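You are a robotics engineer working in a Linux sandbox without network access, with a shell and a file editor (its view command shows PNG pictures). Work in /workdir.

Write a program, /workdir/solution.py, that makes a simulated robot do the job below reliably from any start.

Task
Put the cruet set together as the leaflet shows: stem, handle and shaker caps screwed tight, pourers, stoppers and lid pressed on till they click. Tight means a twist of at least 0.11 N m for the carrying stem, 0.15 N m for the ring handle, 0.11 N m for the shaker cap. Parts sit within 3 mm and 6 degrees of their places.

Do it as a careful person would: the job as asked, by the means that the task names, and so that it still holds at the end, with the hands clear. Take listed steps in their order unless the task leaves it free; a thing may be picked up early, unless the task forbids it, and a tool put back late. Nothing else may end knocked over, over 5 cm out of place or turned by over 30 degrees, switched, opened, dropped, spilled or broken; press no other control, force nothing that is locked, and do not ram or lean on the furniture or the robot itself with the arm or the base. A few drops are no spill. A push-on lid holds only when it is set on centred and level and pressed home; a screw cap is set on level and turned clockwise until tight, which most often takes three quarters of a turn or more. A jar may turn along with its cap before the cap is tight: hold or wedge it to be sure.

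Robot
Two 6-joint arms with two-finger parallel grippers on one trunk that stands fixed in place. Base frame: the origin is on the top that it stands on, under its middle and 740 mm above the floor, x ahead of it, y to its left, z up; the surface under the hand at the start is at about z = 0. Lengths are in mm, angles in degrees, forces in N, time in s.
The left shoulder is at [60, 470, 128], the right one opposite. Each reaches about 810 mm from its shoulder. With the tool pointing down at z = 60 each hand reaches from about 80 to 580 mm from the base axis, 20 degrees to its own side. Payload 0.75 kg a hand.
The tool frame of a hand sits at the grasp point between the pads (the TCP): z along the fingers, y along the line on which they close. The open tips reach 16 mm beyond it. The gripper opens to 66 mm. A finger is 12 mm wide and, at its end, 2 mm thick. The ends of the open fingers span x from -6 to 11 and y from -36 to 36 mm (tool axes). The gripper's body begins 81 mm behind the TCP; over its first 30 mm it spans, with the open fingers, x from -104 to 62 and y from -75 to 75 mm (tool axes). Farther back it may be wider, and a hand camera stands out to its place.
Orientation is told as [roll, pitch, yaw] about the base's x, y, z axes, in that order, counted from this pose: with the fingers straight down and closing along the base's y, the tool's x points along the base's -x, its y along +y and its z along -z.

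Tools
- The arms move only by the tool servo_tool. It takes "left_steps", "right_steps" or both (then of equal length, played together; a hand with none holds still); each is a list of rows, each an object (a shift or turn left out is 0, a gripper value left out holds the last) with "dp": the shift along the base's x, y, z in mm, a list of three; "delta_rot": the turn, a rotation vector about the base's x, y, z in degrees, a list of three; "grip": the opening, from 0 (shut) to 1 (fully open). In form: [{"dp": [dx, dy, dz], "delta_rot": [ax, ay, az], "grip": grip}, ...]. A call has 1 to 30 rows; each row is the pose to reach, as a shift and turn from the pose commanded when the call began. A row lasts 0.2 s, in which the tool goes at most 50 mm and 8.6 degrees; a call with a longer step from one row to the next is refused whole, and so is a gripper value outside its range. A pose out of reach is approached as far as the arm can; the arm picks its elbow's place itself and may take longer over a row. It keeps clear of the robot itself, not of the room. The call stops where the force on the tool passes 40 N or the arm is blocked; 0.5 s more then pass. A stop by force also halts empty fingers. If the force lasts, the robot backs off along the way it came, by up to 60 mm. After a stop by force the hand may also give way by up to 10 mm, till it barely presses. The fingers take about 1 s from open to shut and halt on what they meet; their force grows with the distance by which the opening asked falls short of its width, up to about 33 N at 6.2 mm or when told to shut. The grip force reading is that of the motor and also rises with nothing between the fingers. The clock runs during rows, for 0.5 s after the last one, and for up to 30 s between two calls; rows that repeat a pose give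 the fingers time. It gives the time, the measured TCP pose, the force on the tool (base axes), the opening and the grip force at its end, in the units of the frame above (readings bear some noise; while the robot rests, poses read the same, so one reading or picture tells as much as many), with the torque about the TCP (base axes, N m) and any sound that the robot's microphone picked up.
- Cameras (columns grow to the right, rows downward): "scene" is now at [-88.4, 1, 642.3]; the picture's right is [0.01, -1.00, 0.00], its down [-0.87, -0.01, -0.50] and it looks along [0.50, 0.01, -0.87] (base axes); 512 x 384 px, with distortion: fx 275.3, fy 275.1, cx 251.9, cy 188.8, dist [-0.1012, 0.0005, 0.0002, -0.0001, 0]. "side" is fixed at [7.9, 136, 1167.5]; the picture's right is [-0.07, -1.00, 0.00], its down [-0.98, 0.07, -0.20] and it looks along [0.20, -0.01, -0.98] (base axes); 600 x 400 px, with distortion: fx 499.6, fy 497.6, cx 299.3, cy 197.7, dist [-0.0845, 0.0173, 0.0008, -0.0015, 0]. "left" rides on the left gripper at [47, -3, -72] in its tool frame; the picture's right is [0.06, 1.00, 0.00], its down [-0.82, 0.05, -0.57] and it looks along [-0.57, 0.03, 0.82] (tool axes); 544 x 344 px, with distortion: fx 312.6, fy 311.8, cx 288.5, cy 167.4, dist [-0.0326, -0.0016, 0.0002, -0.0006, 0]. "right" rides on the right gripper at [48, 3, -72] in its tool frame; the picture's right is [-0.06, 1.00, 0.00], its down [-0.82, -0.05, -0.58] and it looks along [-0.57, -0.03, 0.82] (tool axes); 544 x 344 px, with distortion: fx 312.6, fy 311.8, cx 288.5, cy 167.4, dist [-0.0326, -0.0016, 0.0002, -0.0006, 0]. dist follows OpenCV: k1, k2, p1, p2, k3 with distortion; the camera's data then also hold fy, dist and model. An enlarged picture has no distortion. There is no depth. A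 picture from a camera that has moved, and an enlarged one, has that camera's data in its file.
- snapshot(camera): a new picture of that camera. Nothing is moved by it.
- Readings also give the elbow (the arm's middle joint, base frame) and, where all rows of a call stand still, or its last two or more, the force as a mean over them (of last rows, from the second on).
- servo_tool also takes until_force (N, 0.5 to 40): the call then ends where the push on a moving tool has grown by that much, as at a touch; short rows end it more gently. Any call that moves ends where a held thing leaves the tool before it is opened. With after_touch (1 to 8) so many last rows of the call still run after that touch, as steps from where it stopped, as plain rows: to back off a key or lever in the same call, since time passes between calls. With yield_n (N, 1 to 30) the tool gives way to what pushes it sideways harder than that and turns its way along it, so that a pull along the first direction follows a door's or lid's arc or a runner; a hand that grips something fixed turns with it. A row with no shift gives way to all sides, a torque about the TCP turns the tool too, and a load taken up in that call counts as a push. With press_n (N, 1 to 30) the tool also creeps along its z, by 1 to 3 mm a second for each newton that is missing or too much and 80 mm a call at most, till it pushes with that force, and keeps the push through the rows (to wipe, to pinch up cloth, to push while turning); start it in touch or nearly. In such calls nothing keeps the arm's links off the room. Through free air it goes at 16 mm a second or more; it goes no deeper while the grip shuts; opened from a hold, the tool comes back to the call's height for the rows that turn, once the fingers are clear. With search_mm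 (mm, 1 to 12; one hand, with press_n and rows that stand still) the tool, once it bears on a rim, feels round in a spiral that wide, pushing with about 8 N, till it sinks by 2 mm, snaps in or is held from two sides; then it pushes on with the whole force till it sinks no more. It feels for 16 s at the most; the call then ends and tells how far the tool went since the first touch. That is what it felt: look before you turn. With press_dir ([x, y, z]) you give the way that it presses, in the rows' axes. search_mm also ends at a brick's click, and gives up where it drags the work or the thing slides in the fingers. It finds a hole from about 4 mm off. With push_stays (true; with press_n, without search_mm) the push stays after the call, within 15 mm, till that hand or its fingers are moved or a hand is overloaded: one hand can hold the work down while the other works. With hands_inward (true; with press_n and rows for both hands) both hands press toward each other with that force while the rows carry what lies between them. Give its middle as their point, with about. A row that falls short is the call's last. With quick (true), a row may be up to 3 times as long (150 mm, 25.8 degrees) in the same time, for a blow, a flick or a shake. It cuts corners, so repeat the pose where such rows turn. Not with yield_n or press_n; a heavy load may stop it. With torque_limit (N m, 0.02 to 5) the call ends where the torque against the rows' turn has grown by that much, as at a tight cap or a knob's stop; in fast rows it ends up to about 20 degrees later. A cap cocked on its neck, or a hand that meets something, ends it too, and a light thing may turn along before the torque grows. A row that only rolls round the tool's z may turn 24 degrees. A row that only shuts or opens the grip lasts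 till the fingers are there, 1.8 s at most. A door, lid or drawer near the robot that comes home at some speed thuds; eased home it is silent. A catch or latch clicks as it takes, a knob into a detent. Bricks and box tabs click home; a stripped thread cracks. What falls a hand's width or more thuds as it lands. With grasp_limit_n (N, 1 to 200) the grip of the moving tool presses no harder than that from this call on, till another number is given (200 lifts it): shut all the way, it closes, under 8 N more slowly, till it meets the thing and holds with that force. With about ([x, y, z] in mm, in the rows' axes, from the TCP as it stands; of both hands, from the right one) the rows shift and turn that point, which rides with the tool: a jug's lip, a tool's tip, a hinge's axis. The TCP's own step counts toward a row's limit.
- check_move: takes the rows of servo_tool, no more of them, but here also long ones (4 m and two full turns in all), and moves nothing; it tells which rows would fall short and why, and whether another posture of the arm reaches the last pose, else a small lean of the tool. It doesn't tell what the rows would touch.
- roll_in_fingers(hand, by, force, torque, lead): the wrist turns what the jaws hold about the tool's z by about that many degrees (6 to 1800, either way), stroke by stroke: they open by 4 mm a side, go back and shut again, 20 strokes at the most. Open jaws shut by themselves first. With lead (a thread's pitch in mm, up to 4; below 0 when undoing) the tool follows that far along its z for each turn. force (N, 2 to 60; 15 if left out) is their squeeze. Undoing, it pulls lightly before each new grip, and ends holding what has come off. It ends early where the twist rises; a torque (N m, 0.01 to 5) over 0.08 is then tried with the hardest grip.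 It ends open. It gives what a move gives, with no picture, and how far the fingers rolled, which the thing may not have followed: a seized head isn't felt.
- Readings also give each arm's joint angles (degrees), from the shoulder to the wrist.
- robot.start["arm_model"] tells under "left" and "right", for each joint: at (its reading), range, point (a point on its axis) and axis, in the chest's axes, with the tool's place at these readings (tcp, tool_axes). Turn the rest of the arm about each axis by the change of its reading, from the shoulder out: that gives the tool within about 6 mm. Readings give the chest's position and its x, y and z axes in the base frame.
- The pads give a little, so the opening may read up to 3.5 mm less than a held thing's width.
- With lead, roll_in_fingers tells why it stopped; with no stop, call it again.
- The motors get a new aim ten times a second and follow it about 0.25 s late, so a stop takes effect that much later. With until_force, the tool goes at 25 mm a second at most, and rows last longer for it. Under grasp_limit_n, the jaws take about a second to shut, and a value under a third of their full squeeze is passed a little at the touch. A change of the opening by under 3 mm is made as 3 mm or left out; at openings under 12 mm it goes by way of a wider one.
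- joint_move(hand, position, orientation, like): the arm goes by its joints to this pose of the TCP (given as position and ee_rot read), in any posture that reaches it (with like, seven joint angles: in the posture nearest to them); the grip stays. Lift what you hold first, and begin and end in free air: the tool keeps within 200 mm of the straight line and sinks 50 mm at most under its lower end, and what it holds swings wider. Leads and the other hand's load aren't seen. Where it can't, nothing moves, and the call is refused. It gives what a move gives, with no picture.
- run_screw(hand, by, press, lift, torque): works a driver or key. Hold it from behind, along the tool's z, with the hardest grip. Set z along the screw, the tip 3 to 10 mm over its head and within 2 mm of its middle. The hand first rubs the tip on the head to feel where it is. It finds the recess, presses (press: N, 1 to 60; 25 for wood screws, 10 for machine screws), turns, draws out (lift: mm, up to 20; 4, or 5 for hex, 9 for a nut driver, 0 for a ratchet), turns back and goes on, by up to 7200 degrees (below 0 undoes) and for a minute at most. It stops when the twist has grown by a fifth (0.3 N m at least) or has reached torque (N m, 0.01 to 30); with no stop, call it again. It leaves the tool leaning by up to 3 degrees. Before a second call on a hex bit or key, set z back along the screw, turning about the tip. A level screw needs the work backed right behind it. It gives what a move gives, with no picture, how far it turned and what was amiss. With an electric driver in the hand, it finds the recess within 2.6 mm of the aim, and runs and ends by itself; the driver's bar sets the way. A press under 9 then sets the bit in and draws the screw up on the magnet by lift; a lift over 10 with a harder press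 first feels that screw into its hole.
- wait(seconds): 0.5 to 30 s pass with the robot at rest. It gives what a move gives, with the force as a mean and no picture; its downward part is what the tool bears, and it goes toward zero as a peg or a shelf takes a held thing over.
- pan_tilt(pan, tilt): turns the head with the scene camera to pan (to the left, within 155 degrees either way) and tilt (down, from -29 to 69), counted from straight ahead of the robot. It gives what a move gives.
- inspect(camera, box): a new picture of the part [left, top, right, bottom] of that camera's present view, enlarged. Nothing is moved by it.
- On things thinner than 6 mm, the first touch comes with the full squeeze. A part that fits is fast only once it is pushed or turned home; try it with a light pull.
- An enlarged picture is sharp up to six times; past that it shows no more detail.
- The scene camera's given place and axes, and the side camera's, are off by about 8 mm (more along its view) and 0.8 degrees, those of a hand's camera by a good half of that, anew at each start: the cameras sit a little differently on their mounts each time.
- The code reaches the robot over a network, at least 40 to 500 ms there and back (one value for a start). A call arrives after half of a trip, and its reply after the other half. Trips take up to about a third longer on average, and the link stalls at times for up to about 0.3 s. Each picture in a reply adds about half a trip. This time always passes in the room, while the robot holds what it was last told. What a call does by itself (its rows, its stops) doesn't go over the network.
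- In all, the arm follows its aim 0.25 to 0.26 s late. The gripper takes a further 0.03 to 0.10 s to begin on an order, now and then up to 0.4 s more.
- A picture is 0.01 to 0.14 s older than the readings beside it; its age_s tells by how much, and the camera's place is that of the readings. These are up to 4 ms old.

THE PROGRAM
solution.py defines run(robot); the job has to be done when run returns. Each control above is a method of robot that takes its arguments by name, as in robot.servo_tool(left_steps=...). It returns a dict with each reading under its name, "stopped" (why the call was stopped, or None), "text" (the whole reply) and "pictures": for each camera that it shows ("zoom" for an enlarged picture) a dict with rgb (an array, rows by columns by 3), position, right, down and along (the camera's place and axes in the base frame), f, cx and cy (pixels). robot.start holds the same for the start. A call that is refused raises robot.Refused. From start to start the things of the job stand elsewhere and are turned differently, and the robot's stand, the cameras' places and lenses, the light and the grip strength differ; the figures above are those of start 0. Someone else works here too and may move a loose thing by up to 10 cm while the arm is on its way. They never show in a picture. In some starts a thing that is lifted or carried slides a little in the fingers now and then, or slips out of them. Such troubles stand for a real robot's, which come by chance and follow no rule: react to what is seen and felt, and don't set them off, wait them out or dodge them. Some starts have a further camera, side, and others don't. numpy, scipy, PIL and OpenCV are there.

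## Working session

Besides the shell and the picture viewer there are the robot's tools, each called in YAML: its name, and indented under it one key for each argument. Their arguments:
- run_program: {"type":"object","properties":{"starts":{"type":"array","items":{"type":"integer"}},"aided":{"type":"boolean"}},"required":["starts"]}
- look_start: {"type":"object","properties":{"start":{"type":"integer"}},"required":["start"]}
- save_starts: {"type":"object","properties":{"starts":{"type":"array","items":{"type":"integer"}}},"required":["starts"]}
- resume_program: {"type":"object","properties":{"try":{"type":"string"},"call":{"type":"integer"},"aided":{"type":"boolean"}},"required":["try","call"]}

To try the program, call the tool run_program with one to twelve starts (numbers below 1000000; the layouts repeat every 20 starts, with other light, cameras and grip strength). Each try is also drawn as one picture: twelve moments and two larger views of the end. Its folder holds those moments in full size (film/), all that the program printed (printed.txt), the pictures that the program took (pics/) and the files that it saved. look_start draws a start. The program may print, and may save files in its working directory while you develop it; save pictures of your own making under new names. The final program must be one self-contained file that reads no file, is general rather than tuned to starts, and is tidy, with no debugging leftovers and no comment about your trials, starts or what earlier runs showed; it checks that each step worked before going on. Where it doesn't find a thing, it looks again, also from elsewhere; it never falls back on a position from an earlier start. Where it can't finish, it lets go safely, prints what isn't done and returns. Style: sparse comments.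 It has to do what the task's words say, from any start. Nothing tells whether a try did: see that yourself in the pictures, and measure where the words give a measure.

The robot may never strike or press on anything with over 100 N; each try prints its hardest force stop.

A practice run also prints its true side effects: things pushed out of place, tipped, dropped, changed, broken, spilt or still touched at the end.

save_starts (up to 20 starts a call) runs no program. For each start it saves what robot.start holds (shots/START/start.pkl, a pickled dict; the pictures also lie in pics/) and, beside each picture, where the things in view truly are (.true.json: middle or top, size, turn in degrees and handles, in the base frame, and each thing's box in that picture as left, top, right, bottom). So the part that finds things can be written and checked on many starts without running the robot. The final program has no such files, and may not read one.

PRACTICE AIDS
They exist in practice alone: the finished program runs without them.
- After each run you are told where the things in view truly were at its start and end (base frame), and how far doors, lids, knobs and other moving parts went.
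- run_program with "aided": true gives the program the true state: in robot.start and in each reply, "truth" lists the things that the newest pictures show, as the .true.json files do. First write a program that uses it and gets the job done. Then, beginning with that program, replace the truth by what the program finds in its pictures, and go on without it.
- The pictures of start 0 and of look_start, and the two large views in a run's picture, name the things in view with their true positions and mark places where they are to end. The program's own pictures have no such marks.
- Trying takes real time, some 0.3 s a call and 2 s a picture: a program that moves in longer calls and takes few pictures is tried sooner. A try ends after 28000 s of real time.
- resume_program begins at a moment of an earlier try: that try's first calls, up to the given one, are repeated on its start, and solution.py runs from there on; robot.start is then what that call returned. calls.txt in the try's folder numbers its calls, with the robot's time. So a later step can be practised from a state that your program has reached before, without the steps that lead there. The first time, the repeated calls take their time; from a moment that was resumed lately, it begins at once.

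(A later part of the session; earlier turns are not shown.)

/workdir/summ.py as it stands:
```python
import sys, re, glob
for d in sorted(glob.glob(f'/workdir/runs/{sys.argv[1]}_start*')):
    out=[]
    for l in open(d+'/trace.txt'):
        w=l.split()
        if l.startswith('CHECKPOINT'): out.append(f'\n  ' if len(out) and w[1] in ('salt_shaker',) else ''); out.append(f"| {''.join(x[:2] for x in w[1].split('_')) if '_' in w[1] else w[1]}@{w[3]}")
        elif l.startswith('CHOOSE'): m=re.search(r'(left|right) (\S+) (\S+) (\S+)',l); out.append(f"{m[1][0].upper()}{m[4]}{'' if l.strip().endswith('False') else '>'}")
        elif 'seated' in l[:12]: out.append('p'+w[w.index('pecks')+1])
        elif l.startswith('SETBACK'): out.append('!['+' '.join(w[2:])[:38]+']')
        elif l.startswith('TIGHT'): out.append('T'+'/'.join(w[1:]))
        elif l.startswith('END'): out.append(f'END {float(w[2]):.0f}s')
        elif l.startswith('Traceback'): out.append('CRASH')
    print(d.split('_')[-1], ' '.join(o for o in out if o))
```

run_program:
  starts: [260,261,262,263,264,265,266,267,268,269,271,278]
  aided: true

```text
start 260: the program ran to its end; ended at 3162 s after 2115 calls; force stops 0; side effects: none; picture: runs/028_start260/film.png
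truly, at the start (base frame, mm): cruet block middle [259.0, -60.0, 23.0], turned 4.0 degrees; oil cruet middle [357.0, 249.0, 57.0], turned -87.0 degrees; vinegar cruet middle [376.0, -329.0, 50.0], turned -82.0 degrees; salt shaker middle [197.0, 257.0, 35.0], turned -87.0 degrees; pepper shaker middle [220.0, -367.0, 35.0], turned -82.0 degrees; toothpick pot middle [203.0, 135.0, 39.0], turned -87.0 degrees; carrying stem middle [377.0, 145.0, 69.0], turned -87.0 degrees; ring handle middle [377.0, -228.0, 34.0], turned -82.0 degrees; oil pourer middle [277.0, 260.0, 24.0], turned -87.0 degrees; oil stopper middle [280.0, 200.0, 15.0], turned -87.0 degrees; vinegar pourer middle [277.0, -315.0, 17.0], turned -122.0 degrees; vinegar stopper middle [320.0, -310.0, 12.0], turned 105.0 degrees; shaker cap middle [200.0, 197.0, 11.0], turned -87.0 degrees; shaker cap middle [212.0, -308.0, 11.0], turned -82.0 degrees; toothpick lid middle [203.0, -247.0, 14.0], turned -82.0 degrees; parts tray middle [285.0, 201.0, 9.0], turned -87.0 degrees
truly, at the end (base frame, mm): cruet block middle [259.0, -63.0, 23.0], turned 5.0 degrees; oil cruet middle [192.0, -33.0, 66.0], turned 0.0 degrees; vinegar cruet middle [318.0, -22.0, 59.0], turned 176.0 degrees; salt shaker middle [196.0, -101.0, 44.0], turned -178.0 degrees; pepper shaker middle [327.0, -91.0, 44.0], turned 92.0 degrees; toothpick pot middle [261.0, -95.0, 48.0], turned -45.0 degrees; carrying stem middle [256.0, -27.0, 100.0], turned -57.0 degrees; ring handle middle [377.0, -228.0, 34.0], turned -82.0 degrees; oil pourer middle [192.0, -33.0, 125.0], turned 172.0 degrees; oil stopper middle [192.0, -33.0, 140.0], turned -148.0 degrees; vinegar pourer middle [318.0, -22.0, 112.0], turned -77.0 degrees;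 vinegar stopper middle [318.0, -22.0, 127.0], turned -88.0 degrees; shaker cap middle [196.0, -101.0, 72.0], turned -116.0 degrees; shaker cap middle [327.0, -91.0, 72.0], turned 53.0 degrees; toothpick lid middle [351.0, -476.0, 10.0], turned -110.0 degrees; parts tray middle [296.0, -296.0, 9.0], turned -82.0 degrees
Setback: the stem is not where it was put
Setback: the stem is not where it was seen
Setback: the stem is not where it was seen
Setback: the fingers do not get down to the stem
Setback: the stem is not where it was seen
Setback: the vinegar pourer has slipped out of the fingers
Setback: the pepper shaker has slipped out of the fingers
Setback: the pot has slipped out of the fingers
Setback: the lid does not go into its place
Setback: the lid does not go into its place
Setback: the lid does not go into its place
Setback: the lid does not go into its place
Setback: the lid does not go into its place
Setback: the lid has slipped out of the fingers
Setback: neither arm can bring the lid to its place
Not done: lid, ring

start 261: the program ran to its end; ended at 1704 s after 1087 calls; force stops 0; side effects: none; picture: runs/028_start261/film.png
truly, at the start (base frame, mm): cruet block middle [278.0, -37.0, 23.0], turned -88.0 degrees; oil cruet middle [355.0, 245.0, 57.0], turned -90.0 degrees; vinegar cruet middle [373.0, -315.0, 50.0], turned -88.0 degrees; salt shaker middle [195.0, 260.0, 35.0], turned -90.0 degrees; pepper shaker middle [214.0, -336.0, 35.0], turned -88.0 degrees; toothpick pot middle [195.0, 138.0, 39.0], turned -90.0 degrees; carrying stem middle [370.0, 140.0, 69.0], turned -90.0 degrees; ring handle middle [384.0, -214.0, 34.0], turned -88.0 degrees; oil pourer middle [275.0, 260.0, 24.0], turned -90.0 degrees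; oil stopper middle [311.0, 172.0, 12.0], turned -174.0 degrees; vinegar pourer middle [262.0, -280.0, 17.0], turned -13.0 degrees; vinegar stopper middle [314.0, -293.0, 12.0], turned -124.0 degrees; shaker cap middle [195.0, 200.0, 11.0], turned -90.0 degrees; shaker cap middle [211.0, -276.0, 11.0], turned -88.0 degrees; toothpick lid middle [209.0, -214.0, 14.0], turned -88.0 degrees; parts tray middle [280.0, 200.0, 9.0], turned -90.0 degrees
truly, at the end (base frame, mm): cruet block middle [279.0, -42.0, 23.0], turned -91.0 degrees; oil cruet middle [316.0, 20.0, 66.0], turned -6.0 degrees; vinegar cruet middle [315.0, -106.0, 59.0], turned 162.0 degrees; salt shaker middle [247.0, 25.0, 44.0], turned 87.0 degrees; pepper shaker middle [246.0, -108.0, 44.0], turned 87.0 degrees; toothpick pot middle [246.0, -41.0, 48.0], turned 77.0 degrees; carrying stem middle [315.0, -42.0, 100.0], turned -165.0 degrees; ring handle middle [315.0, -42.0, 185.0], turned 88.0 degrees; oil pourer middle [316.0, 20.0, 125.0], turned -30.0 degrees; oil stopper middle [316.0, 20.0, 140.0], turned 103.0 degrees; vinegar pourer middle [315.0, -106.0, 112.0], turned 180.0 degrees; vinegar stopper middle [315.0, -106.0, 127.0], turned -163.0 degrees; shaker cap middle [247.0, 25.0, 72.0], turned -36.0 degrees; shaker cap middle [246.0, -108.0, 72.0], turned -168.0 degrees; toothpick lid middle [246.0, -41.0, 85.0], turned -160.0 degrees; parts tray middle [296.0, -273.0, 9.0], turned -88.0 degrees
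Setback: the oil cruet has slipped out of the fingers
Setback: the oil cruet has slipped out of the fingers
Setback: the oil stopper has slipped out of the fingers
Setback: the salt cap has slipped out of the fingers
Setback: the pepper cap is not where it was seen
Setback: the lid has slipped out of the fingers
The cruet set is put together.

start 262: the program ran to its end; ended at 1474 s after 924 calls; force stops 0; side effects: none; picture: runs/028_start262/film.png
truly, at the start (base frame, mm): cruet block middle [350.0, -39.0, 23.0], turned -152.0 degrees; oil cruet middle [466.0, 252.0, 57.0], turned -91.0 degrees; vinegar cruet middle [455.0, -345.0, 50.0], turned -90.0 degrees; salt shaker middle [307.0, 269.0, 35.0], turned -91.0 degrees; pepper shaker middle [295.0, -360.0, 35.0], turned -90.0 degrees; toothpick pot middle [305.0, 147.0, 39.0], turned -91.0 degrees; carrying stem middle [480.0, 147.0, 69.0], turned -91.0 degrees; ring handle middle [470.0, -245.0, 34.0], turned -90.0 degrees; oil pourer middle [361.0, 276.0, 17.0], turned -141.0 degrees; oil stopper middle [420.0, 181.0, 12.0], turned 107.0 degrees; vinegar pourer middle [375.0, -360.0, 24.0], turned -90.0 degrees; vinegar stopper middle [427.0, -278.0, 12.0], turned 34.0 degrees; shaker cap middle [306.0, 209.0, 11.0], turned -91.0 degrees; shaker cap middle [295.0, -300.0, 11.0], turned -90.0 degrees; toothpick lid middle [295.0, -238.0, 14.0], turned -90.0 degrees; parts tray middle [391.0, 208.0, 9.0], turned -91.0 degrees
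truly, at the end (base frame, mm): cruet block middle [349.0, -41.0, 23.0], turned -154.0 degrees; oil cruet middle [421.0, -45.0, 66.0], turned -75.0 degrees; vinegar cruet middle [310.0, -101.0, 59.0], turned 35.0 degrees; salt shaker middle [394.0, 18.0, 44.0], turned -66.0 degrees; pepper shaker middle [276.0, -41.0, 44.0], turned 24.0 degrees; toothpick pot middle [334.0, -12.0, 48.0], turned 75.0 degrees; carrying stem middle [366.0, -73.0, 100.0], turned -169.0 degrees; ring handle middle [539.0, -231.0, 7.0], turned -28.0 degrees; oil pourer middle [421.0, -45.0, 125.0], turned 130.0 degrees; oil stopper middle [421.0, -45.0, 140.0], turned 58.0 degrees; vinegar pourer middle [310.0, -101.0, 112.0], turned -139.0 degrees; vinegar stopper middle [310.0, -101.0, 127.0], turned 163.0 degrees; shaker cap middle [394.0, 18.0, 72.0], turned 161.0 degrees; shaker cap middle [276.0, -41.0, 72.0], turned -171.0 degrees; toothpick lid middle [334.0, -12.0, 85.0], turned 72.0 degrees; parts tray middle [380.0, -301.0, 9.0], turned -90.0 degrees
Setback: the vinegar cruet has slipped out of the fingers
Setback: the vinegar stopper has slipped out of the fingers
Setback: the pepper cap has slipped out of the fingers
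Setback: the ring has slipped out of the fingers
Setback: neither arm can bring the ring to its place
Setback: neither arm can bring the ring to its place
Setback: neither arm can bring the ring to its place
Setback: neither arm can bring the ring to its place
Setback: neither arm can bring the ring to its place
Setback: neither arm can bring the ring to its place
Not done: ring

start 263: the program ran to its end; ended at 309 s after 147 calls; force stops 0; side effects: none; picture: runs/028_start263/film.png
truly, at the start (base frame, mm): cruet block middle [169.0, 15.0, 23.0], turned -89.0 degrees; oil cruet middle [265.0, 267.0, 57.0], turned -113.0 degrees; vinegar cruet middle [259.0, -272.0, 50.0], turned -88.0 degrees; salt shaker middle [95.0, 310.0, 35.0], turned -90.0 degrees; pepper shaker middle [100.0, -293.0, 35.0], turned -88.0 degrees; toothpick pot middle [95.0, 188.0, 39.0], turned -90.0 degrees; carrying stem middle [270.0, 190.0, 69.0], turned -90.0 degrees; ring handle middle [270.0, -172.0, 34.0], turned -88.0 degrees; oil pourer middle [175.0, 310.0, 24.0], turned -90.0 degrees; oil stopper middle [147.0, 235.0, 12.0], turned 145.0 degrees; vinegar pourer middle [187.0, -264.0, 17.0], turned 7.0 degrees; vinegar stopper middle [200.0, -222.0, 12.0], turned -67.0 degrees; shaker cap middle [95.0, 250.0, 11.0], turned -90.0 degrees; shaker cap middle [97.0, -233.0, 11.0], turned -88.0 degrees; toothpick lid middle [95.0, -171.0, 14.0], turned -88.0 degrees; leaflet middle [456.0, 317.0, 133.0], turned -96.0 degrees
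truly, at the end (base frame, mm): cruet block middle [169.0, 15.0, 23.0], turned -89.0 degrees; oil cruet middle [265.0, 268.0, 57.0], turned -113.0 degrees; vinegar cruet middle [259.0, -272.0, 50.0], turned -88.0 degrees; salt shaker middle [95.0, 310.0, 35.0], turned -90.0 degrees; pepper shaker middle [100.0, -293.0, 35.0], turned -88.0 degrees; toothpick pot middle [95.0, 188.0, 39.0], turned -90.0 degrees; carrying stem middle [262.0, 19.0, 36.0], turned 94.0 degrees; ring handle middle [270.0, -172.0, 34.0], turned -88.0 degrees; oil pourer middle [175.0, 311.0, 24.0], turned -90.0 degrees; oil stopper middle [148.0, 237.0, 12.0], turned 58.0 degrees; vinegar pourer middle [187.0, -264.0, 17.0], turned 7.0 degrees; vinegar stopper middle [200.0, -222.0, 12.0], turned -67.0 degrees; shaker cap middle [95.0, 250.0, 11.0], turned -90.0 degrees; shaker cap middle [97.0, -233.0, 11.0], turned -88.0 degrees; toothpick lid middle [95.0, -171.0, 14.0], turned -88.0 degrees; leaflet middle [467.0, 317.0, 133.0], turned -94.0 degrees
Setback: the stem is not where it was put
Setback: the stem is not between the fingers
Setback: the stem is not between the fingers
Setback: neither arm can bring the stem to its place
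Setback: neither arm can bring the stem to its place
Setback: neither arm can bring the stem to its place
Setback: neither arm can bring the stem to its place
Not done: stem, oil cruet, vinegar cruet, oil pourer, vinegar pourer, oil stopper, vinegar stopper, salt shaker, pepper shaker, salt cap, pepper cap, pot, lid, ring

start 264: the program ran to its end; ended at 1492 s after 888 calls; force stops 0; side effects: none; picture: runs/028_start264/film.png
truly, at the start (base frame, mm): cruet block middle [329.0, -15.0, 23.0], turned -87.0 degrees; oil cruet middle [417.0, 246.0, 57.0], turned 73.0 degrees; vinegar cruet middle [416.0, -290.0, 50.0], turned -90.0 degrees; salt shaker middle [255.0, 305.0, 35.0], turned -90.0 degrees; pepper shaker middle [256.0, -304.0, 35.0], turned -90.0 degrees; toothpick pot middle [255.0, 183.0, 39.0], turned -90.0 degrees; carrying stem middle [430.0, 185.0, 69.0], turned -90.0 degrees; ring handle middle [431.0, -190.0, 34.0], turned -90.0 degrees; oil pourer middle [304.0, 290.0, 17.0], turned -129.0 degrees; oil stopper middle [335.0, 245.0, 15.0], turned -90.0 degrees; vinegar pourer middle [336.0, -304.0, 24.0], turned -90.0 degrees; vinegar stopper middle [336.0, -244.0, 15.0], turned -90.0 degrees; shaker cap middle [255.0, 245.0, 11.0], turned -90.0 degrees; shaker cap middle [256.0, -244.0, 11.0], turned -90.0 degrees; toothpick lid middle [256.0, -182.0, 14.0], turned -90.0 degrees; parts tray middle [340.0, 245.0, 9.0], turned -90.0 degrees
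truly, at the end (base frame, mm): cruet block middle [327.0, -21.0, 23.0], turned -91.0 degrees; oil cruet middle [363.0, 41.0, 66.0], turned -57.0 degrees; vinegar cruet middle [363.0, -85.0, 59.0], turned 164.0 degrees; salt shaker middle [295.0, 45.0, 44.0], turned 87.0 degrees; pepper shaker middle [293.0, -87.0, 44.0], turned 177.0 degrees; toothpick pot middle [294.0, -22.0, 48.0], turned 90.0 degrees; carrying stem middle [363.0, -22.0, 100.0], turned -167.0 degrees; ring handle middle [430.0, -191.0, 34.0], turned -91.0 degrees; oil pourer middle [363.0, 41.0, 125.0], turned -84.0 degrees; oil stopper middle [363.0, 41.0, 140.0], turned -151.0 degrees; vinegar pourer middle [363.0, -85.0, 112.0], turned 40.0 degrees; vinegar stopper middle [363.0, -85.0, 127.0], turned -137.0 degrees; shaker cap middle [295.0, 45.0, 72.0], turned -137.0 degrees; shaker cap middle [293.0, -87.0, 72.0], turned -120.0 degrees; toothpick lid middle [292.0, -170.0, 14.0], turned -55.0 degrees; parts tray middle [339.0, 246.0, 9.0], turned -90.0 degrees
Setback: the oil cruet has slipped out of the fingers
Setback: the vinegar pourer has slipped out of the fingers
Setback: the pepper shaker has slipped out of the fingers
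Setback: the lid has slipped out of the fingers
Setback: neither arm can bring the lid to its place
Setback: neither arm can bring the lid to its place
Setback: neither arm can bring the lid to its place
Setback: neither arm can bring the lid to its place
Setback: neither arm can bring the lid to its place
Setback: neither arm can bring the lid to its place
Not done: lid, ring

start 265: the program ran to its end; ended at 1944 s after 1057 calls; force stops 0; side effects: none; picture: runs/028_start265/film.png
truly, at the start (base frame, mm): cruet block middle [273.0, -30.0, 23.0], turned 9.0 degrees; oil cruet middle [355.0, 245.0, 57.0], turned -90.0 degrees; vinegar cruet middle [349.0, -342.0, 50.0], turned -91.0 degrees; salt shaker middle [195.0, 260.0, 35.0], turned -90.0 degrees; pepper shaker middle [189.0, -356.0, 35.0], turned -91.0 degrees; toothpick pot middle [195.0, 138.0, 39.0], turned -90.0 degrees; carrying stem middle [370.0, 140.0, 69.0], turned -90.0 degrees; ring handle middle [365.0, -243.0, 34.0], turned -91.0 degrees; oil pourer middle [275.0, 260.0, 24.0], turned -90.0 degrees; oil stopper middle [281.0, 186.0, 12.0], turned 100.0 degrees; vinegar pourer middle [269.0, -357.0, 24.0], turned -91.0 degrees; vinegar stopper middle [292.0, -305.0, 12.0], turned -110.0 degrees; shaker cap middle [195.0, 200.0, 11.0], turned -90.0 degrees; shaker cap middle [190.0, -296.0, 11.0], turned -91.0 degrees; toothpick lid middle [190.0, -234.0, 14.0], turned -91.0 degrees; leaflet middle [532.0, 262.0, 133.0], turned -91.0 degrees
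truly, at the end (base frame, mm): cruet block middle [273.0, -29.0, 23.0], turned 9.0 degrees; oil cruet middle [205.0, -4.0, 66.0], turned 72.0 degrees; vinegar cruet middle [329.0, 17.0, 59.0], turned 47.0 degrees; salt shaker middle [213.0, -72.0, 44.0], turned 97.0 degrees; pepper shaker middle [343.0, -51.0, 44.0], turned -173.0 degrees; toothpick pot middle [278.0, -61.0, 48.0], turned -82.0 degrees; carrying stem middle [267.0, 6.0, 100.0], turned -156.0 degrees; ring handle middle [267.0, 6.0, 185.0], turned -171.0 degrees; oil pourer middle [205.0, -4.0, 125.0], turned 98.0 degrees; oil stopper middle [205.0, -4.0, 140.0], turned -53.0 degrees; vinegar pourer middle [329.0, 17.0, 112.0], turned -159.0 degrees; vinegar stopper middle [329.0, 17.0, 127.0], turned -65.0 degrees; shaker cap middle [213.0, -72.0, 72.0], turned -166.0 degrees; shaker cap middle [343.0, -51.0, 72.0], turned -10.0 degrees; toothpick lid middle [278.0, -61.0, 86.0], turned -127.0 degrees; parts tray middle [272.0, -298.0, 9.0], turned -91.0 degrees
Setback: the vinegar cruet has slipped out of the fingers
Setback: the oil stopper has slipped out of the fingers
Setback: the salt cap has slipped out of the fingers
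Setback: the ring has slipped out of the fingers
The cruet set is put together.

start 266: the program ran to its end; ended at 339 s after 162 calls; force stops 0; side effects: none; picture: runs/028_start266/film.png
truly, at the start (base frame, mm): cruet block middle [273.0, -42.0, 23.0], turned -91.0 degrees; oil cruet middle [356.0, 219.0, 57.0], turned -166.0 degrees; vinegar cruet middle [354.0, -342.0, 50.0], turned -95.0 degrees; salt shaker middle [195.0, 249.0, 35.0], turned -86.0 degrees; pepper shaker middle [193.0, -344.0, 35.0], turned -95.0 degrees; toothpick pot middle [204.0, 127.0, 39.0], turned -86.0 degrees; carrying stem middle [379.0, 142.0, 69.0], turned -86.0 degrees; ring handle middle [377.0, -243.0, 34.0], turned -95.0 degrees; oil pourer middle [275.0, 255.0, 24.0], turned -86.0 degrees; oil stopper middle [280.0, 195.0, 15.0], turned -86.0 degrees; vinegar pourer middle [273.0, -350.0, 24.0], turned -95.0 degrees; vinegar stopper middle [249.0, -295.0, 12.0], turned -167.0 degrees; shaker cap middle [200.0, 189.0, 11.0], turned -86.0 degrees; shaker cap middle [198.0, -284.0, 11.0], turned -95.0 degrees; toothpick lid middle [203.0, -222.0, 14.0], turned -95.0 degrees; parts tray middle [283.0, -291.0, 9.0], turned -95.0 degrees
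truly, at the end (base frame, mm): cruet block middle [272.0, -43.0, 23.0], turned -91.0 degrees; oil cruet middle [355.0, 220.0, 57.0], turned -166.0 degrees; vinegar cruet middle [354.0, -342.0, 50.0], turned -95.0 degrees; salt shaker middle [195.0, 249.0, 35.0], turned -86.0 degrees; pepper shaker middle [193.0, -344.0, 35.0], turned -95.0 degrees; toothpick pot middle [204.0, 128.0, 39.0], turned -86.0 degrees; carrying stem middle [269.0, -72.0, 43.0], turned -148.0 degrees; ring handle middle [377.0, -243.0, 34.0], turned -95.0 degrees; oil pourer middle [275.0, 255.0, 24.0], turned -86.0 degrees; oil stopper middle [279.0, 195.0, 15.0], turned -86.0 degrees; vinegar pourer middle [273.0, -350.0, 24.0], turned -95.0 degrees; vinegar stopper middle [249.0, -295.0, 12.0], turned -167.0 degrees; shaker cap middle [199.0, 190.0, 11.0], turned -86.0 degrees; shaker cap middle [198.0, -284.0, 11.0], turned -95.0 degrees; toothpick lid middle [203.0, -222.0, 14.0], turned -95.0 degrees; parts tray middle [283.0, -291.0, 9.0], turned -95.0 degrees
Setback: the stem is not where it was put
Setback: the stem is not where it was seen
Setback: the stem is not where it was seen
Setback: the stem is not where it was seen
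Setback: the stem is not where it was seen
Setback: the stem is not where it was seen
Setback: the stem is not where it was seen
Not done: stem, oil cruet, vinegar cruet, oil pourer, vinegar pourer, oil stopper, vinegar stopper, salt shaker, pepper shaker, salt cap, pepper cap, pot, lid, ring

start 267: the program ran to its end; ended at 936 s after 489 calls; force stops 0; side effects: none; picture: runs/028_start267/film.png
truly, at the start (base frame, mm): cruet block middle [278.0, -53.0, 23.0], turned -72.0 degrees; oil cruet middle [356.0, 247.0, 57.0], turned -100.0 degrees; vinegar cruet middle [365.0, -357.0, 50.0], turned -89.0 degrees; salt shaker middle [200.0, 289.0, 35.0], turned -100.0 degrees; pepper shaker middle [205.0, -374.0, 35.0], turned -89.0 degrees; toothpick pot middle [180.0, 169.0, 39.0], turned -100.0 degrees; carrying stem middle [353.0, 141.0, 69.0], turned -100.0 degrees; ring handle middle [379.0, -257.0, 34.0], turned -89.0 degrees; oil pourer middle [299.0, 192.0, 17.0], turned 173.0 degrees; oil stopper middle [241.0, 193.0, 12.0], turned -25.0 degrees; vinegar pourer middle [307.0, -342.0, 17.0], turned 80.0 degrees; vinegar stopper middle [250.0, -300.0, 12.0], turned -58.0 degrees; shaker cap middle [190.0, 230.0, 11.0], turned -100.0 degrees; shaker cap middle [204.0, -314.0, 11.0], turned -89.0 degrees; toothpick lid middle [204.0, -252.0, 14.0], turned -89.0 degrees; parts tray middle [289.0, -313.0, 9.0], turned -89.0 degrees
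truly, at the end (base frame, mm): cruet block middle [278.0, -53.0, 23.0], turned -72.0 degrees; oil cruet middle [292.0, 19.0, 66.0], turned 107.0 degrees; vinegar cruet middle [332.0, -102.0, 59.0], turned 174.0 degrees; salt shaker middle [200.0, 289.0, 35.0], turned -100.0 degrees; pepper shaker middle [205.0, -374.0, 35.0], turned -89.0 degrees; toothpick pot middle [180.0, 169.0, 39.0], turned -100.0 degrees; carrying stem middle [312.0, -41.0, 100.0], turned -172.0 degrees; ring handle middle [379.0, -257.0, 34.0], turned -89.0 degrees; oil pourer middle [292.0, 19.0, 125.0], turned 14.0 degrees; oil stopper middle [244.0, 193.0, 12.0], turned 1.0 degrees; vinegar pourer middle [298.0, -303.0, 19.0], turned 108.0 degrees; vinegar stopper middle [252.0, -301.0, 12.0], turned -20.0 degrees; shaker cap middle [190.0, 230.0, 11.0], turned -100.0 degrees; shaker cap middle [204.0, -314.0, 11.0], turned -89.0 degrees; toothpick lid middle [204.0, -252.0, 14.0], turned -89.0 degrees; parts tray middle [289.0, -313.0, 9.0], turned -89.0 degrees
Setback: the oil cruet has slipped out of the fingers
Setback: the vinegar pourer has slipped out of the fingers
Setback: the vinegar pourer is not where it was seen
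Setback: the vinegar pourer is not where it was seen
Setback: the vinegar pourer is not to be found
Setback: the vinegar pourer is not where it was seen
Setback: the vinegar pourer is not to be found
Setback: the vinegar pourer is not where it was seen
Not done: vinegar pourer, oil stopper, vinegar stopper, salt shaker, pepper shaker, salt cap, pepper cap, pot, lid, ring

start 268: the program ran to its end; ended at 1020 s after 575 calls; force stops 0; side effects: none; picture: runs/028_start268/film.png
truly, at the start (base frame, mm): cruet block middle [235.0, -77.0, 23.0], turned 174.0 degrees; oil cruet middle [355.0, 245.0, 57.0], turned -90.0 degrees; vinegar cruet middle [362.0, -346.0, 50.0], turned -92.0 degrees; salt shaker middle [195.0, 260.0, 35.0], turned -90.0 degrees; pepper shaker middle [202.0, -357.0, 35.0], turned -92.0 degrees; toothpick pot middle [195.0, 138.0, 39.0], turned -90.0 degrees; carrying stem middle [370.0, 140.0, 69.0], turned -90.0 degrees; ring handle middle [380.0, -247.0, 34.0], turned -92.0 degrees; oil pourer middle [275.0, 260.0, 24.0], turned -90.0 degrees; oil stopper middle [279.0, 172.0, 12.0], turned 175.0 degrees; vinegar pourer middle [260.0, -316.0, 17.0], turned 12.0 degrees; vinegar stopper middle [308.0, -292.0, 12.0], turned -6.0 degrees; shaker cap middle [195.0, 200.0, 11.0], turned -90.0 degrees; shaker cap middle [204.0, -297.0, 11.0], turned -92.0 degrees; toothpick lid middle [205.0, -235.0, 14.0], turned -92.0 degrees; parts tray middle [289.0, -299.0, 9.0], turned -92.0 degrees
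truly, at the end (base frame, mm): cruet block middle [235.0, -78.0, 23.0], turned 174.0 degrees; oil cruet middle [294.0, -121.0, 66.0], turned -99.0 degrees; vinegar cruet middle [169.0, -106.0, 59.0], turned 143.0 degrees; salt shaker middle [303.0, -51.0, 44.0], turned 84.0 degrees; pepper shaker middle [193.0, -489.0, 17.0], turned 71.0 degrees; toothpick pot middle [194.0, 139.0, 39.0], turned -90.0 degrees; carrying stem middle [231.0, -113.0, 100.0], turned -171.0 degrees; ring handle middle [380.0, -248.0, 34.0], turned -91.0 degrees; oil pourer middle [294.0, -121.0, 125.0], turned -6.0 degrees; oil stopper middle [294.0, -121.0, 140.0], turned 70.0 degrees; vinegar pourer middle [169.0, -106.0, 112.0], turned -157.0 degrees; vinegar stopper middle [169.0, -106.0, 127.0], turned 125.0 degrees; shaker cap middle [194.0, 201.0, 11.0], turned -90.0 degrees; shaker cap middle [204.0, -298.0, 11.0], turned -91.0 degrees; toothpick lid middle [205.0, -236.0, 14.0], turned -91.0 degrees; parts tray middle [289.0, -300.0, 9.0], turned -91.0 degrees
Setback: the vinegar cruet has slipped out of the fingers
Setback: the oil stopper has slipped out of the fingers
Setback: the pepper shaker has slipped out of the fingers
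Setback: neither arm can bring the pepper shaker to its place
Setback: neither arm can bring the pepper shaker to its place
Setback: neither arm can bring the pepper shaker to its place
Setback: neither arm can bring the pepper shaker to its place
Setback: neither arm can bring the pepper shaker to its place
Setback: neither arm can bring the pepper shaker to its place
Not done: pepper shaker, salt cap, pepper cap, pot, lid, ring

start 269: the program ran to its end; ended at 1863 s after 1164 calls; force stops 0; side effects: none; picture: runs/028_start269/film.png
truly, at the start (base frame, mm): cruet block middle [243.0, -19.0, 23.0], turned 3.0 degrees; oil cruet middle [362.0, 289.0, 57.0], turned -94.0 degrees; vinegar cruet middle [368.0, -295.0, 50.0], turned -90.0 degrees; salt shaker middle [203.0, 315.0, 35.0], turned -94.0 degrees; pepper shaker middle [208.0, -310.0, 35.0], turned -90.0 degrees; toothpick pot middle [195.0, 193.0, 39.0], turned -94.0 degrees; carrying stem middle [370.0, 184.0, 69.0], turned -94.0 degrees; ring handle middle [383.0, -195.0, 34.0], turned -90.0 degrees; oil pourer middle [283.0, 310.0, 24.0], turned -94.0 degrees; oil stopper middle [326.0, 234.0, 12.0], turned -94.0 degrees; vinegar pourer middle [262.0, -319.0, 17.0], turned -64.0 degrees; vinegar stopper middle [288.0, -250.0, 15.0], turned -90.0 degrees; shaker cap middle [199.0, 255.0, 11.0], turned -94.0 degrees; shaker cap middle [208.0, -250.0, 11.0], turned -90.0 degrees; toothpick lid middle [208.0, -188.0, 14.0], turned -90.0 degrees; parts tray middle [284.0, 250.0, 9.0], turned -94.0 degrees
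truly, at the end (base frame, mm): cruet block middle [242.0, -17.0, 23.0], turned 3.0 degrees; oil cruet middle [177.0, 16.0, 66.0], turned 75.0 degrees; vinegar cruet middle [303.0, 23.0, 59.0], turned 162.0 degrees; salt shaker middle [178.0, -54.0, 44.0], turned -179.0 degrees; pepper shaker middle [310.0, -46.0, 44.0], turned -178.0 degrees; toothpick pot middle [243.0, -50.0, 48.0], turned 132.0 degrees; carrying stem middle [240.0, 19.0, 100.0], turned -136.0 degrees; ring handle middle [240.0, 19.0, 185.0], turned 154.0 degrees; oil pourer middle [177.0, 16.0, 125.0], turned 178.0 degrees; oil stopper middle [177.0, 16.0, 140.0], turned 156.0 degrees; vinegar pourer middle [303.0, 23.0, 112.0], turned -129.0 degrees; vinegar stopper middle [303.0, 23.0, 127.0], turned 135.0 degrees; shaker cap middle [178.0, -54.0, 72.0], turned 20.0 degrees; shaker cap middle [310.0, -46.0, 72.0], turned 91.0 degrees; toothpick lid middle [243.0, -50.0, 85.0], turned -132.0 degrees; parts tray middle [282.0, 252.0, 9.0], turned -93.0 degrees
Setback: the oil pourer has slipped out of the fingers
Setback: the vinegar pourer is not where it was seen
Setback: the vinegar stopper has slipped out of the fingers
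Setback: the vinegar stopper is not where it was seen
Setback: the salt cap has slipped out of the fingers
Setback: the ring has slipped out of the fingers
The cruet set is put together.

start 271: the program ran to its end; ended at 1163 s after 558 calls; force stops 0; side effects: none; picture: runs/028_start271/film.png
truly, at the start (base frame, mm): cruet block middle [241.0, -49.0, 23.0], turned -114.0 degrees; oil cruet middle [342.0, 220.0, 57.0], turned 9.0 degrees; vinegar cruet middle [355.0, -345.0, 50.0], turned -90.0 degrees; salt shaker middle [195.0, 260.0, 35.0], turned -90.0 degrees; pepper shaker middle [195.0, -360.0, 35.0], turned -90.0 degrees; toothpick pot middle [195.0, 138.0, 39.0], turned -90.0 degrees; carrying stem middle [370.0, 140.0, 69.0], turned -90.0 degrees; ring handle middle [370.0, -245.0, 34.0], turned -90.0 degrees; oil pourer middle [275.0, 260.0, 24.0], turned -90.0 degrees; oil stopper middle [249.0, 182.0, 12.0], turned 13.0 degrees; vinegar pourer middle [251.0, -348.0, 17.0], turned -104.0 degrees; vinegar stopper middle [301.0, -278.0, 12.0], turned -127.0 degrees; shaker cap middle [195.0, 200.0, 11.0], turned -90.0 degrees; shaker cap middle [195.0, -300.0, 11.0], turned -90.0 degrees; toothpick lid middle [195.0, -238.0, 14.0], turned -90.0 degrees; parts tray middle [280.0, -300.0, 9.0], turned -90.0 degrees
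truly, at the end (base frame, mm): cruet block middle [241.0, -50.0, 23.0], turned -114.0 degrees; oil cruet middle [349.0, 162.0, 62.0], turned -18.0 degrees; vinegar cruet middle [355.0, -345.0, 50.0], turned -90.0 degrees; salt shaker middle [194.0, 261.0, 35.0], turned -90.0 degrees; pepper shaker middle [195.0, -360.0, 35.0], turned -90.0 degrees; toothpick pot middle [194.0, 139.0, 39.0], turned -90.0 degrees; carrying stem middle [274.0, -65.0, 100.0], turned -159.0 degrees; ring handle middle [370.0, -245.0, 34.0], turned -90.0 degrees; oil pourer middle [274.0, 261.0, 24.0], turned -90.0 degrees; oil stopper middle [249.0, 180.0, 12.0], turned -77.0 degrees; vinegar pourer middle [251.0, -348.0, 17.0], turned -104.0 degrees; vinegar stopper middle [301.0, -278.0, 12.0], turned -127.0 degrees; shaker cap middle [194.0, 201.0, 11.0], turned -90.0 degrees; shaker cap middle [195.0, -300.0, 11.0], turned -90.0 degrees; toothpick lid middle [195.0, -238.0, 14.0], turned -90.0 degrees; parts tray middle [280.0, -300.0, 9.0], turned -90.0 degrees
Setback: the oil cruet has slipped out of the fingers
Setback: the oil cruet is not to be found
Setback: the oil cruet is not to be found
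Setback: the oil cruet is not to be found
Setback: the oil cruet is not to be found
Setback: the oil cruet is not to be found
Setback: the oil cruet is not to be found
Not done: oil cruet, vinegar cruet, oil pourer, vinegar pourer, oil stopper, vinegar stopper, salt shaker, pepper shaker, salt cap, pepper cap, pot, lid, ring

start 278: the program ran to its end; ended at 1014 s after 486 calls; force stops 0; side effects: none; picture: runs/028_start278/film.png
truly, at the start (base frame, mm): cruet block middle [296.0, -20.0, 23.0], turned -10.0 degrees; oil cruet middle [406.0, 245.0, 57.0], turned -89.0 degrees; vinegar cruet middle [402.0, -316.0, 50.0], turned -86.0 degrees; salt shaker middle [246.0, 257.0, 35.0], turned -89.0 degrees; pepper shaker middle [243.0, -344.0, 35.0], turned -86.0 degrees; toothpick pot middle [248.0, 135.0, 39.0], turned -89.0 degrees; carrying stem middle [423.0, 140.0, 69.0], turned -89.0 degrees; ring handle middle [409.0, -216.0, 34.0], turned -86.0 degrees; oil pourer middle [349.0, 236.0, 17.0], turned -90.0 degrees; oil stopper middle [356.0, 172.0, 12.0], turned -147.0 degrees; vinegar pourer middle [304.0, -320.0, 17.0], turned 100.0 degrees; vinegar stopper middle [344.0, -298.0, 12.0], turned -143.0 degrees; shaker cap middle [247.0, 197.0, 11.0], turned -89.0 degrees; shaker cap middle [239.0, -284.0, 11.0], turned -86.0 degrees; toothpick lid middle [234.0, -222.0, 14.0], turned -86.0 degrees; parts tray middle [332.0, 198.0, 9.0], turned -89.0 degrees
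truly, at the end (base frame, mm): cruet block middle [295.0, -16.0, 23.0], turned -9.0 degrees; oil cruet middle [238.0, 29.0, 66.0], turned 94.0 degrees; vinegar cruet middle [363.0, 10.0, 59.0], turned 125.0 degrees; salt shaker middle [246.0, 257.0, 35.0], turned -89.0 degrees; pepper shaker middle [243.0, -344.0, 35.0], turned -86.0 degrees; toothpick pot middle [248.0, 135.0, 39.0], turned -89.0 degrees; carrying stem middle [301.0, 20.0, 100.0], turned -173.0 degrees; ring handle middle [409.0, -216.0, 34.0], turned -86.0 degrees; oil pourer middle [238.0, 29.0, 125.0], turned 156.0 degrees; oil stopper middle [357.0, 171.0, 12.0], turned -43.0 degrees; vinegar pourer middle [281.0, -192.0, 19.0], turned -31.0 degrees; vinegar stopper middle [344.0, -299.0, 12.0], turned -143.0 degrees; shaker cap middle [247.0, 197.0, 11.0], turned -89.0 degrees; shaker cap middle [239.0, -284.0, 11.0], turned -86.0 degrees; toothpick lid middle [214.0, -211.0, 14.0], turned -128.0 degrees; parts tray middle [323.0, -278.0, 9.0], turned -86.0 degrees
Setback: the oil cruet has slipped out of the fingers
Setback: the vinegar pourer has slipped out of the fingers
Setback: the vinegar pourer is not where it was seen
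Setback: the vinegar pourer is not where it was seen
Setback: the vinegar pourer is not to be found
Setback: the vinegar pourer is not where it was seen
Setback: the vinegar pourer is not to be found
Setback: the vinegar pourer is not where it was seen
Not done: vinegar pourer, oil stopper, vinegar stopper, salt shaker, pepper shaker, salt cap, pepper cap, pot, lid, ring
```

```bash
cd /workdir && ls && wc -l src/*.py && cat exp/drop.py && python3 summ.py 028 | cut -c1-220 | head -120
```

```text
build.py
dev.py
dimfit.py
exp
hands.py
mock.py
mont.py
offl.py
pics
runs
shots
showfit.py
solution.py
src
start0
summ.py
svy.py
tmp
tw.py
   190 src/arm.py
   107 src/devhook.py
   284 src/fit.py
   721 src/job.py
   155 src/kin.py
   169 src/model.py
   202 src/plan.py
   210 src/see.py
  2038 total

_start = int(os.getcwd().split('start')[-1])
_rng = np.random.default_rng(_start)
_names = [s[0] for s in STEPS]
DROPS = {_names[(_start + k) % 14] for k in (0, 3, 6, 10)}
log('DROPS', DROPS)
_follow = Arm.follow
def follow(self, postures):
    if self.load and self.load.name in DROPS:
        DROPS.discard(self.load.name)
        path = [T for a, b in zip(postures, postures[1:]) for T in between(self.hand, a, b, 20.0, 7.5)]
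        n = int(_rng.integers(1, 5))
        self.play(path[:n])
        log('DROP', self.load.name, n, self.load.pose[:3, 3])
        self.send([{'grip': min(1.0, (self.width + 14) / 66)}] * 4)
        self.shut()
    _follow(self, postures)
Arm.follow = follow
start260 | stem@50 L5 p1 ![stem is not where it was put] ![stem is not where it was seen] L68 L63 R68 ![stem is not where it was seen] L100> L110> ![fingers do not get down to the stem] L63 ![stem is not where it was see
   | sash@576 L30> R15 R15 p2 | pesh@639 R15 ![pepper shaker has slipped out of the f] R20 p1 | saca@695 L25 p1 T560/12/54 | peca@795 R0 p2 T554/14/41 | pot@893 R20 ![pot has slipped out of the fingers] L100> R53 p14 | l
start261 | stem@50 L10 p2 T1442/13/39 | oicr@161 L10 ![oil cruet has slipped out of the finge] L20 ![oil cruet has slipped out of the finge] L15 p1 | vicr@240 R10 p1 | oipo@272 L5 p1 | vipo@317 R68 p2 | oist@372 L78 L78 
   | sash@563 L15 p1 | pesh@595 R15 p1 | saca@628 L10 ![salt cap has slipped out of the finger] L10 p1 T572/13/61 | peca@740 R10 ![pepper cap is not where it was seen] R10 p1 T548/11/56 | pot@824 L15 p3 | lid@872 R5 ![li
start262 | stem@50 L25 p2 T1532/11/31 | oicr@181 L25 p1 | vicr@212 R10 ![vinegar cruet has slipped out of the f] R20 p2 | oipo@278 L73 p3 | vipo@341 R0 p1 | oist@385 L78 L78 p1 | vist@432 R88 ![vinegar stopper has slippe
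   | sash@502 L20 p2 | pesh@542 R15 p2 | saca@583 L10 p1 T548/11/44 | peca@671 R0 ![pepper cap has slipped out of the fing] R5 p1 T572/8/47 | pot@778 L10 p1 | lid@813 R5 p2 | ring@863 R5 ![ring has slipped out of the fin
start263 | stem@50 L0 p1 ![stem is not where it was put] L75> ![stem is not between the fingers] L78 ![stem is not between the fingers] ![arm can bring the stem to its place] ![arm can bring the stem to its place] ![arm 
start264 | stem@50 L10 p2 T1532/12/32 | oicr@180 L10 ![oil cruet has slipped out of the finge] L20 p1 | vicr@240 R10 p1 | oipo@273 L85> R68 p1 | vipo@339 R0 ![vinegar pourer has slipped out of the ] R90> L63 p1 | oist@43
   | sash@529 L15 p1 | pesh@562 R15 ![pepper shaker has slipped out of the f] R58 p1 | saca@619 L10 p1 T548/8/44 | peca@700 R10 p1 T560/10/34 | pot@786 L15 p1 | lid@823 R5 ![lid has slipped out of the fingers] R5 ![arm c
start265 | stem@50 L5 p1 T1478/11/31 | oicr@155 L10 p2 | vicr@198 R10 ![vinegar cruet has slipped out of the f] R25 p1 | oipo@258 L0 p5 | vipo@348 R10 p1 | oist@399 L78 ![oil stopper has slipped out of the fin] L83 p3 | 
   | sash@550 L35 p1 | pesh@582 R15 p2 | saca@624 L10 ![salt cap has slipped out of the finger] L10 L140> R78 p1 T560/11/45 | peca@761 R0 p1 T548/11/46 | pot@844 R20 p1 | lid@876 R5 p1 | ring@909 R10 ![ring has slipped o
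start266 | stem@50 L15 p3 ![stem is not where it was put] ![stem is not where it was seen] ![stem is not where it was seen] ![stem is not where it was seen] ![stem is not where it was seen] ![stem is not where it was see
start267 | stem@50 L15 p2 T1454/13/36 | oicr@161 L10 ![oil cruet has slipped out of the finge] L10 p1 | vicr@220 R10 p1 | oipo@254 L73 p1 | vipo@300 R73 ![vinegar pourer has slipped out of the ] R63 ![vinegar pourer is n
start268 | stem@48 L25 p1 T1500/15/38 | oicr@154 L30 p1 | vicr@187 R10 ![vinegar cruet has slipped out of the f] R10 p1 | oipo@246 L30 p1 | vipo@300 R68 p1 | oist@349 L78 ![oil stopper has slipped out of the fin] L53 p2 
   | sash@471 L15 p2 | pesh@514 R15 ![pepper shaker has slipped out of the f] ![arm can bring the pepper shaker to its] ![arm can bring the pepper shaker to its] ![arm can bring the pepper shaker to its] ![arm can bring 
start269 | stem@50 L0 p2 T1496/9/29 | oicr@165 L10 p4 | vicr@225 R10 p1 | oipo@258 L0 ![oil pourer has slipped out of the fing] L10 p1 | vipo@346 R90> R63 ![vinegar pourer is not where it was see] R63 p1 | oist@425 L78 p
   | sash@565 L25 p1 | pesh@599 R15 p3 | saca@648 L0 ![salt cap has slipped out of the finger] L10 p1 T560/9/33 | peca@760 R0 p7 T560/13/52 | pot@891 L5 p4 | lid@943 R5 p1 | ring@986 R15 ![ring has slipped out of the fin
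start271 | stem@50 L15 p4 T1472/12/34 | oicr@172 L10 ![oil cruet has slipped out of the finge] ![oil cruet is not to be found] ![oil cruet is not to be found] ![oil cruet is not to be found] ![oil cruet is not to be foun
start278 | stem@50 L5 p1 T1472/13/35 | oicr@160 L10 ![oil cruet has slipped out of the finge] L20 p1 | vicr@217 R20 p1 | oipo@248 L68 p1 | vipo@296 R68 ![vinegar pourer has slipped out of the ] R10 ![vinegar pourer is no
```

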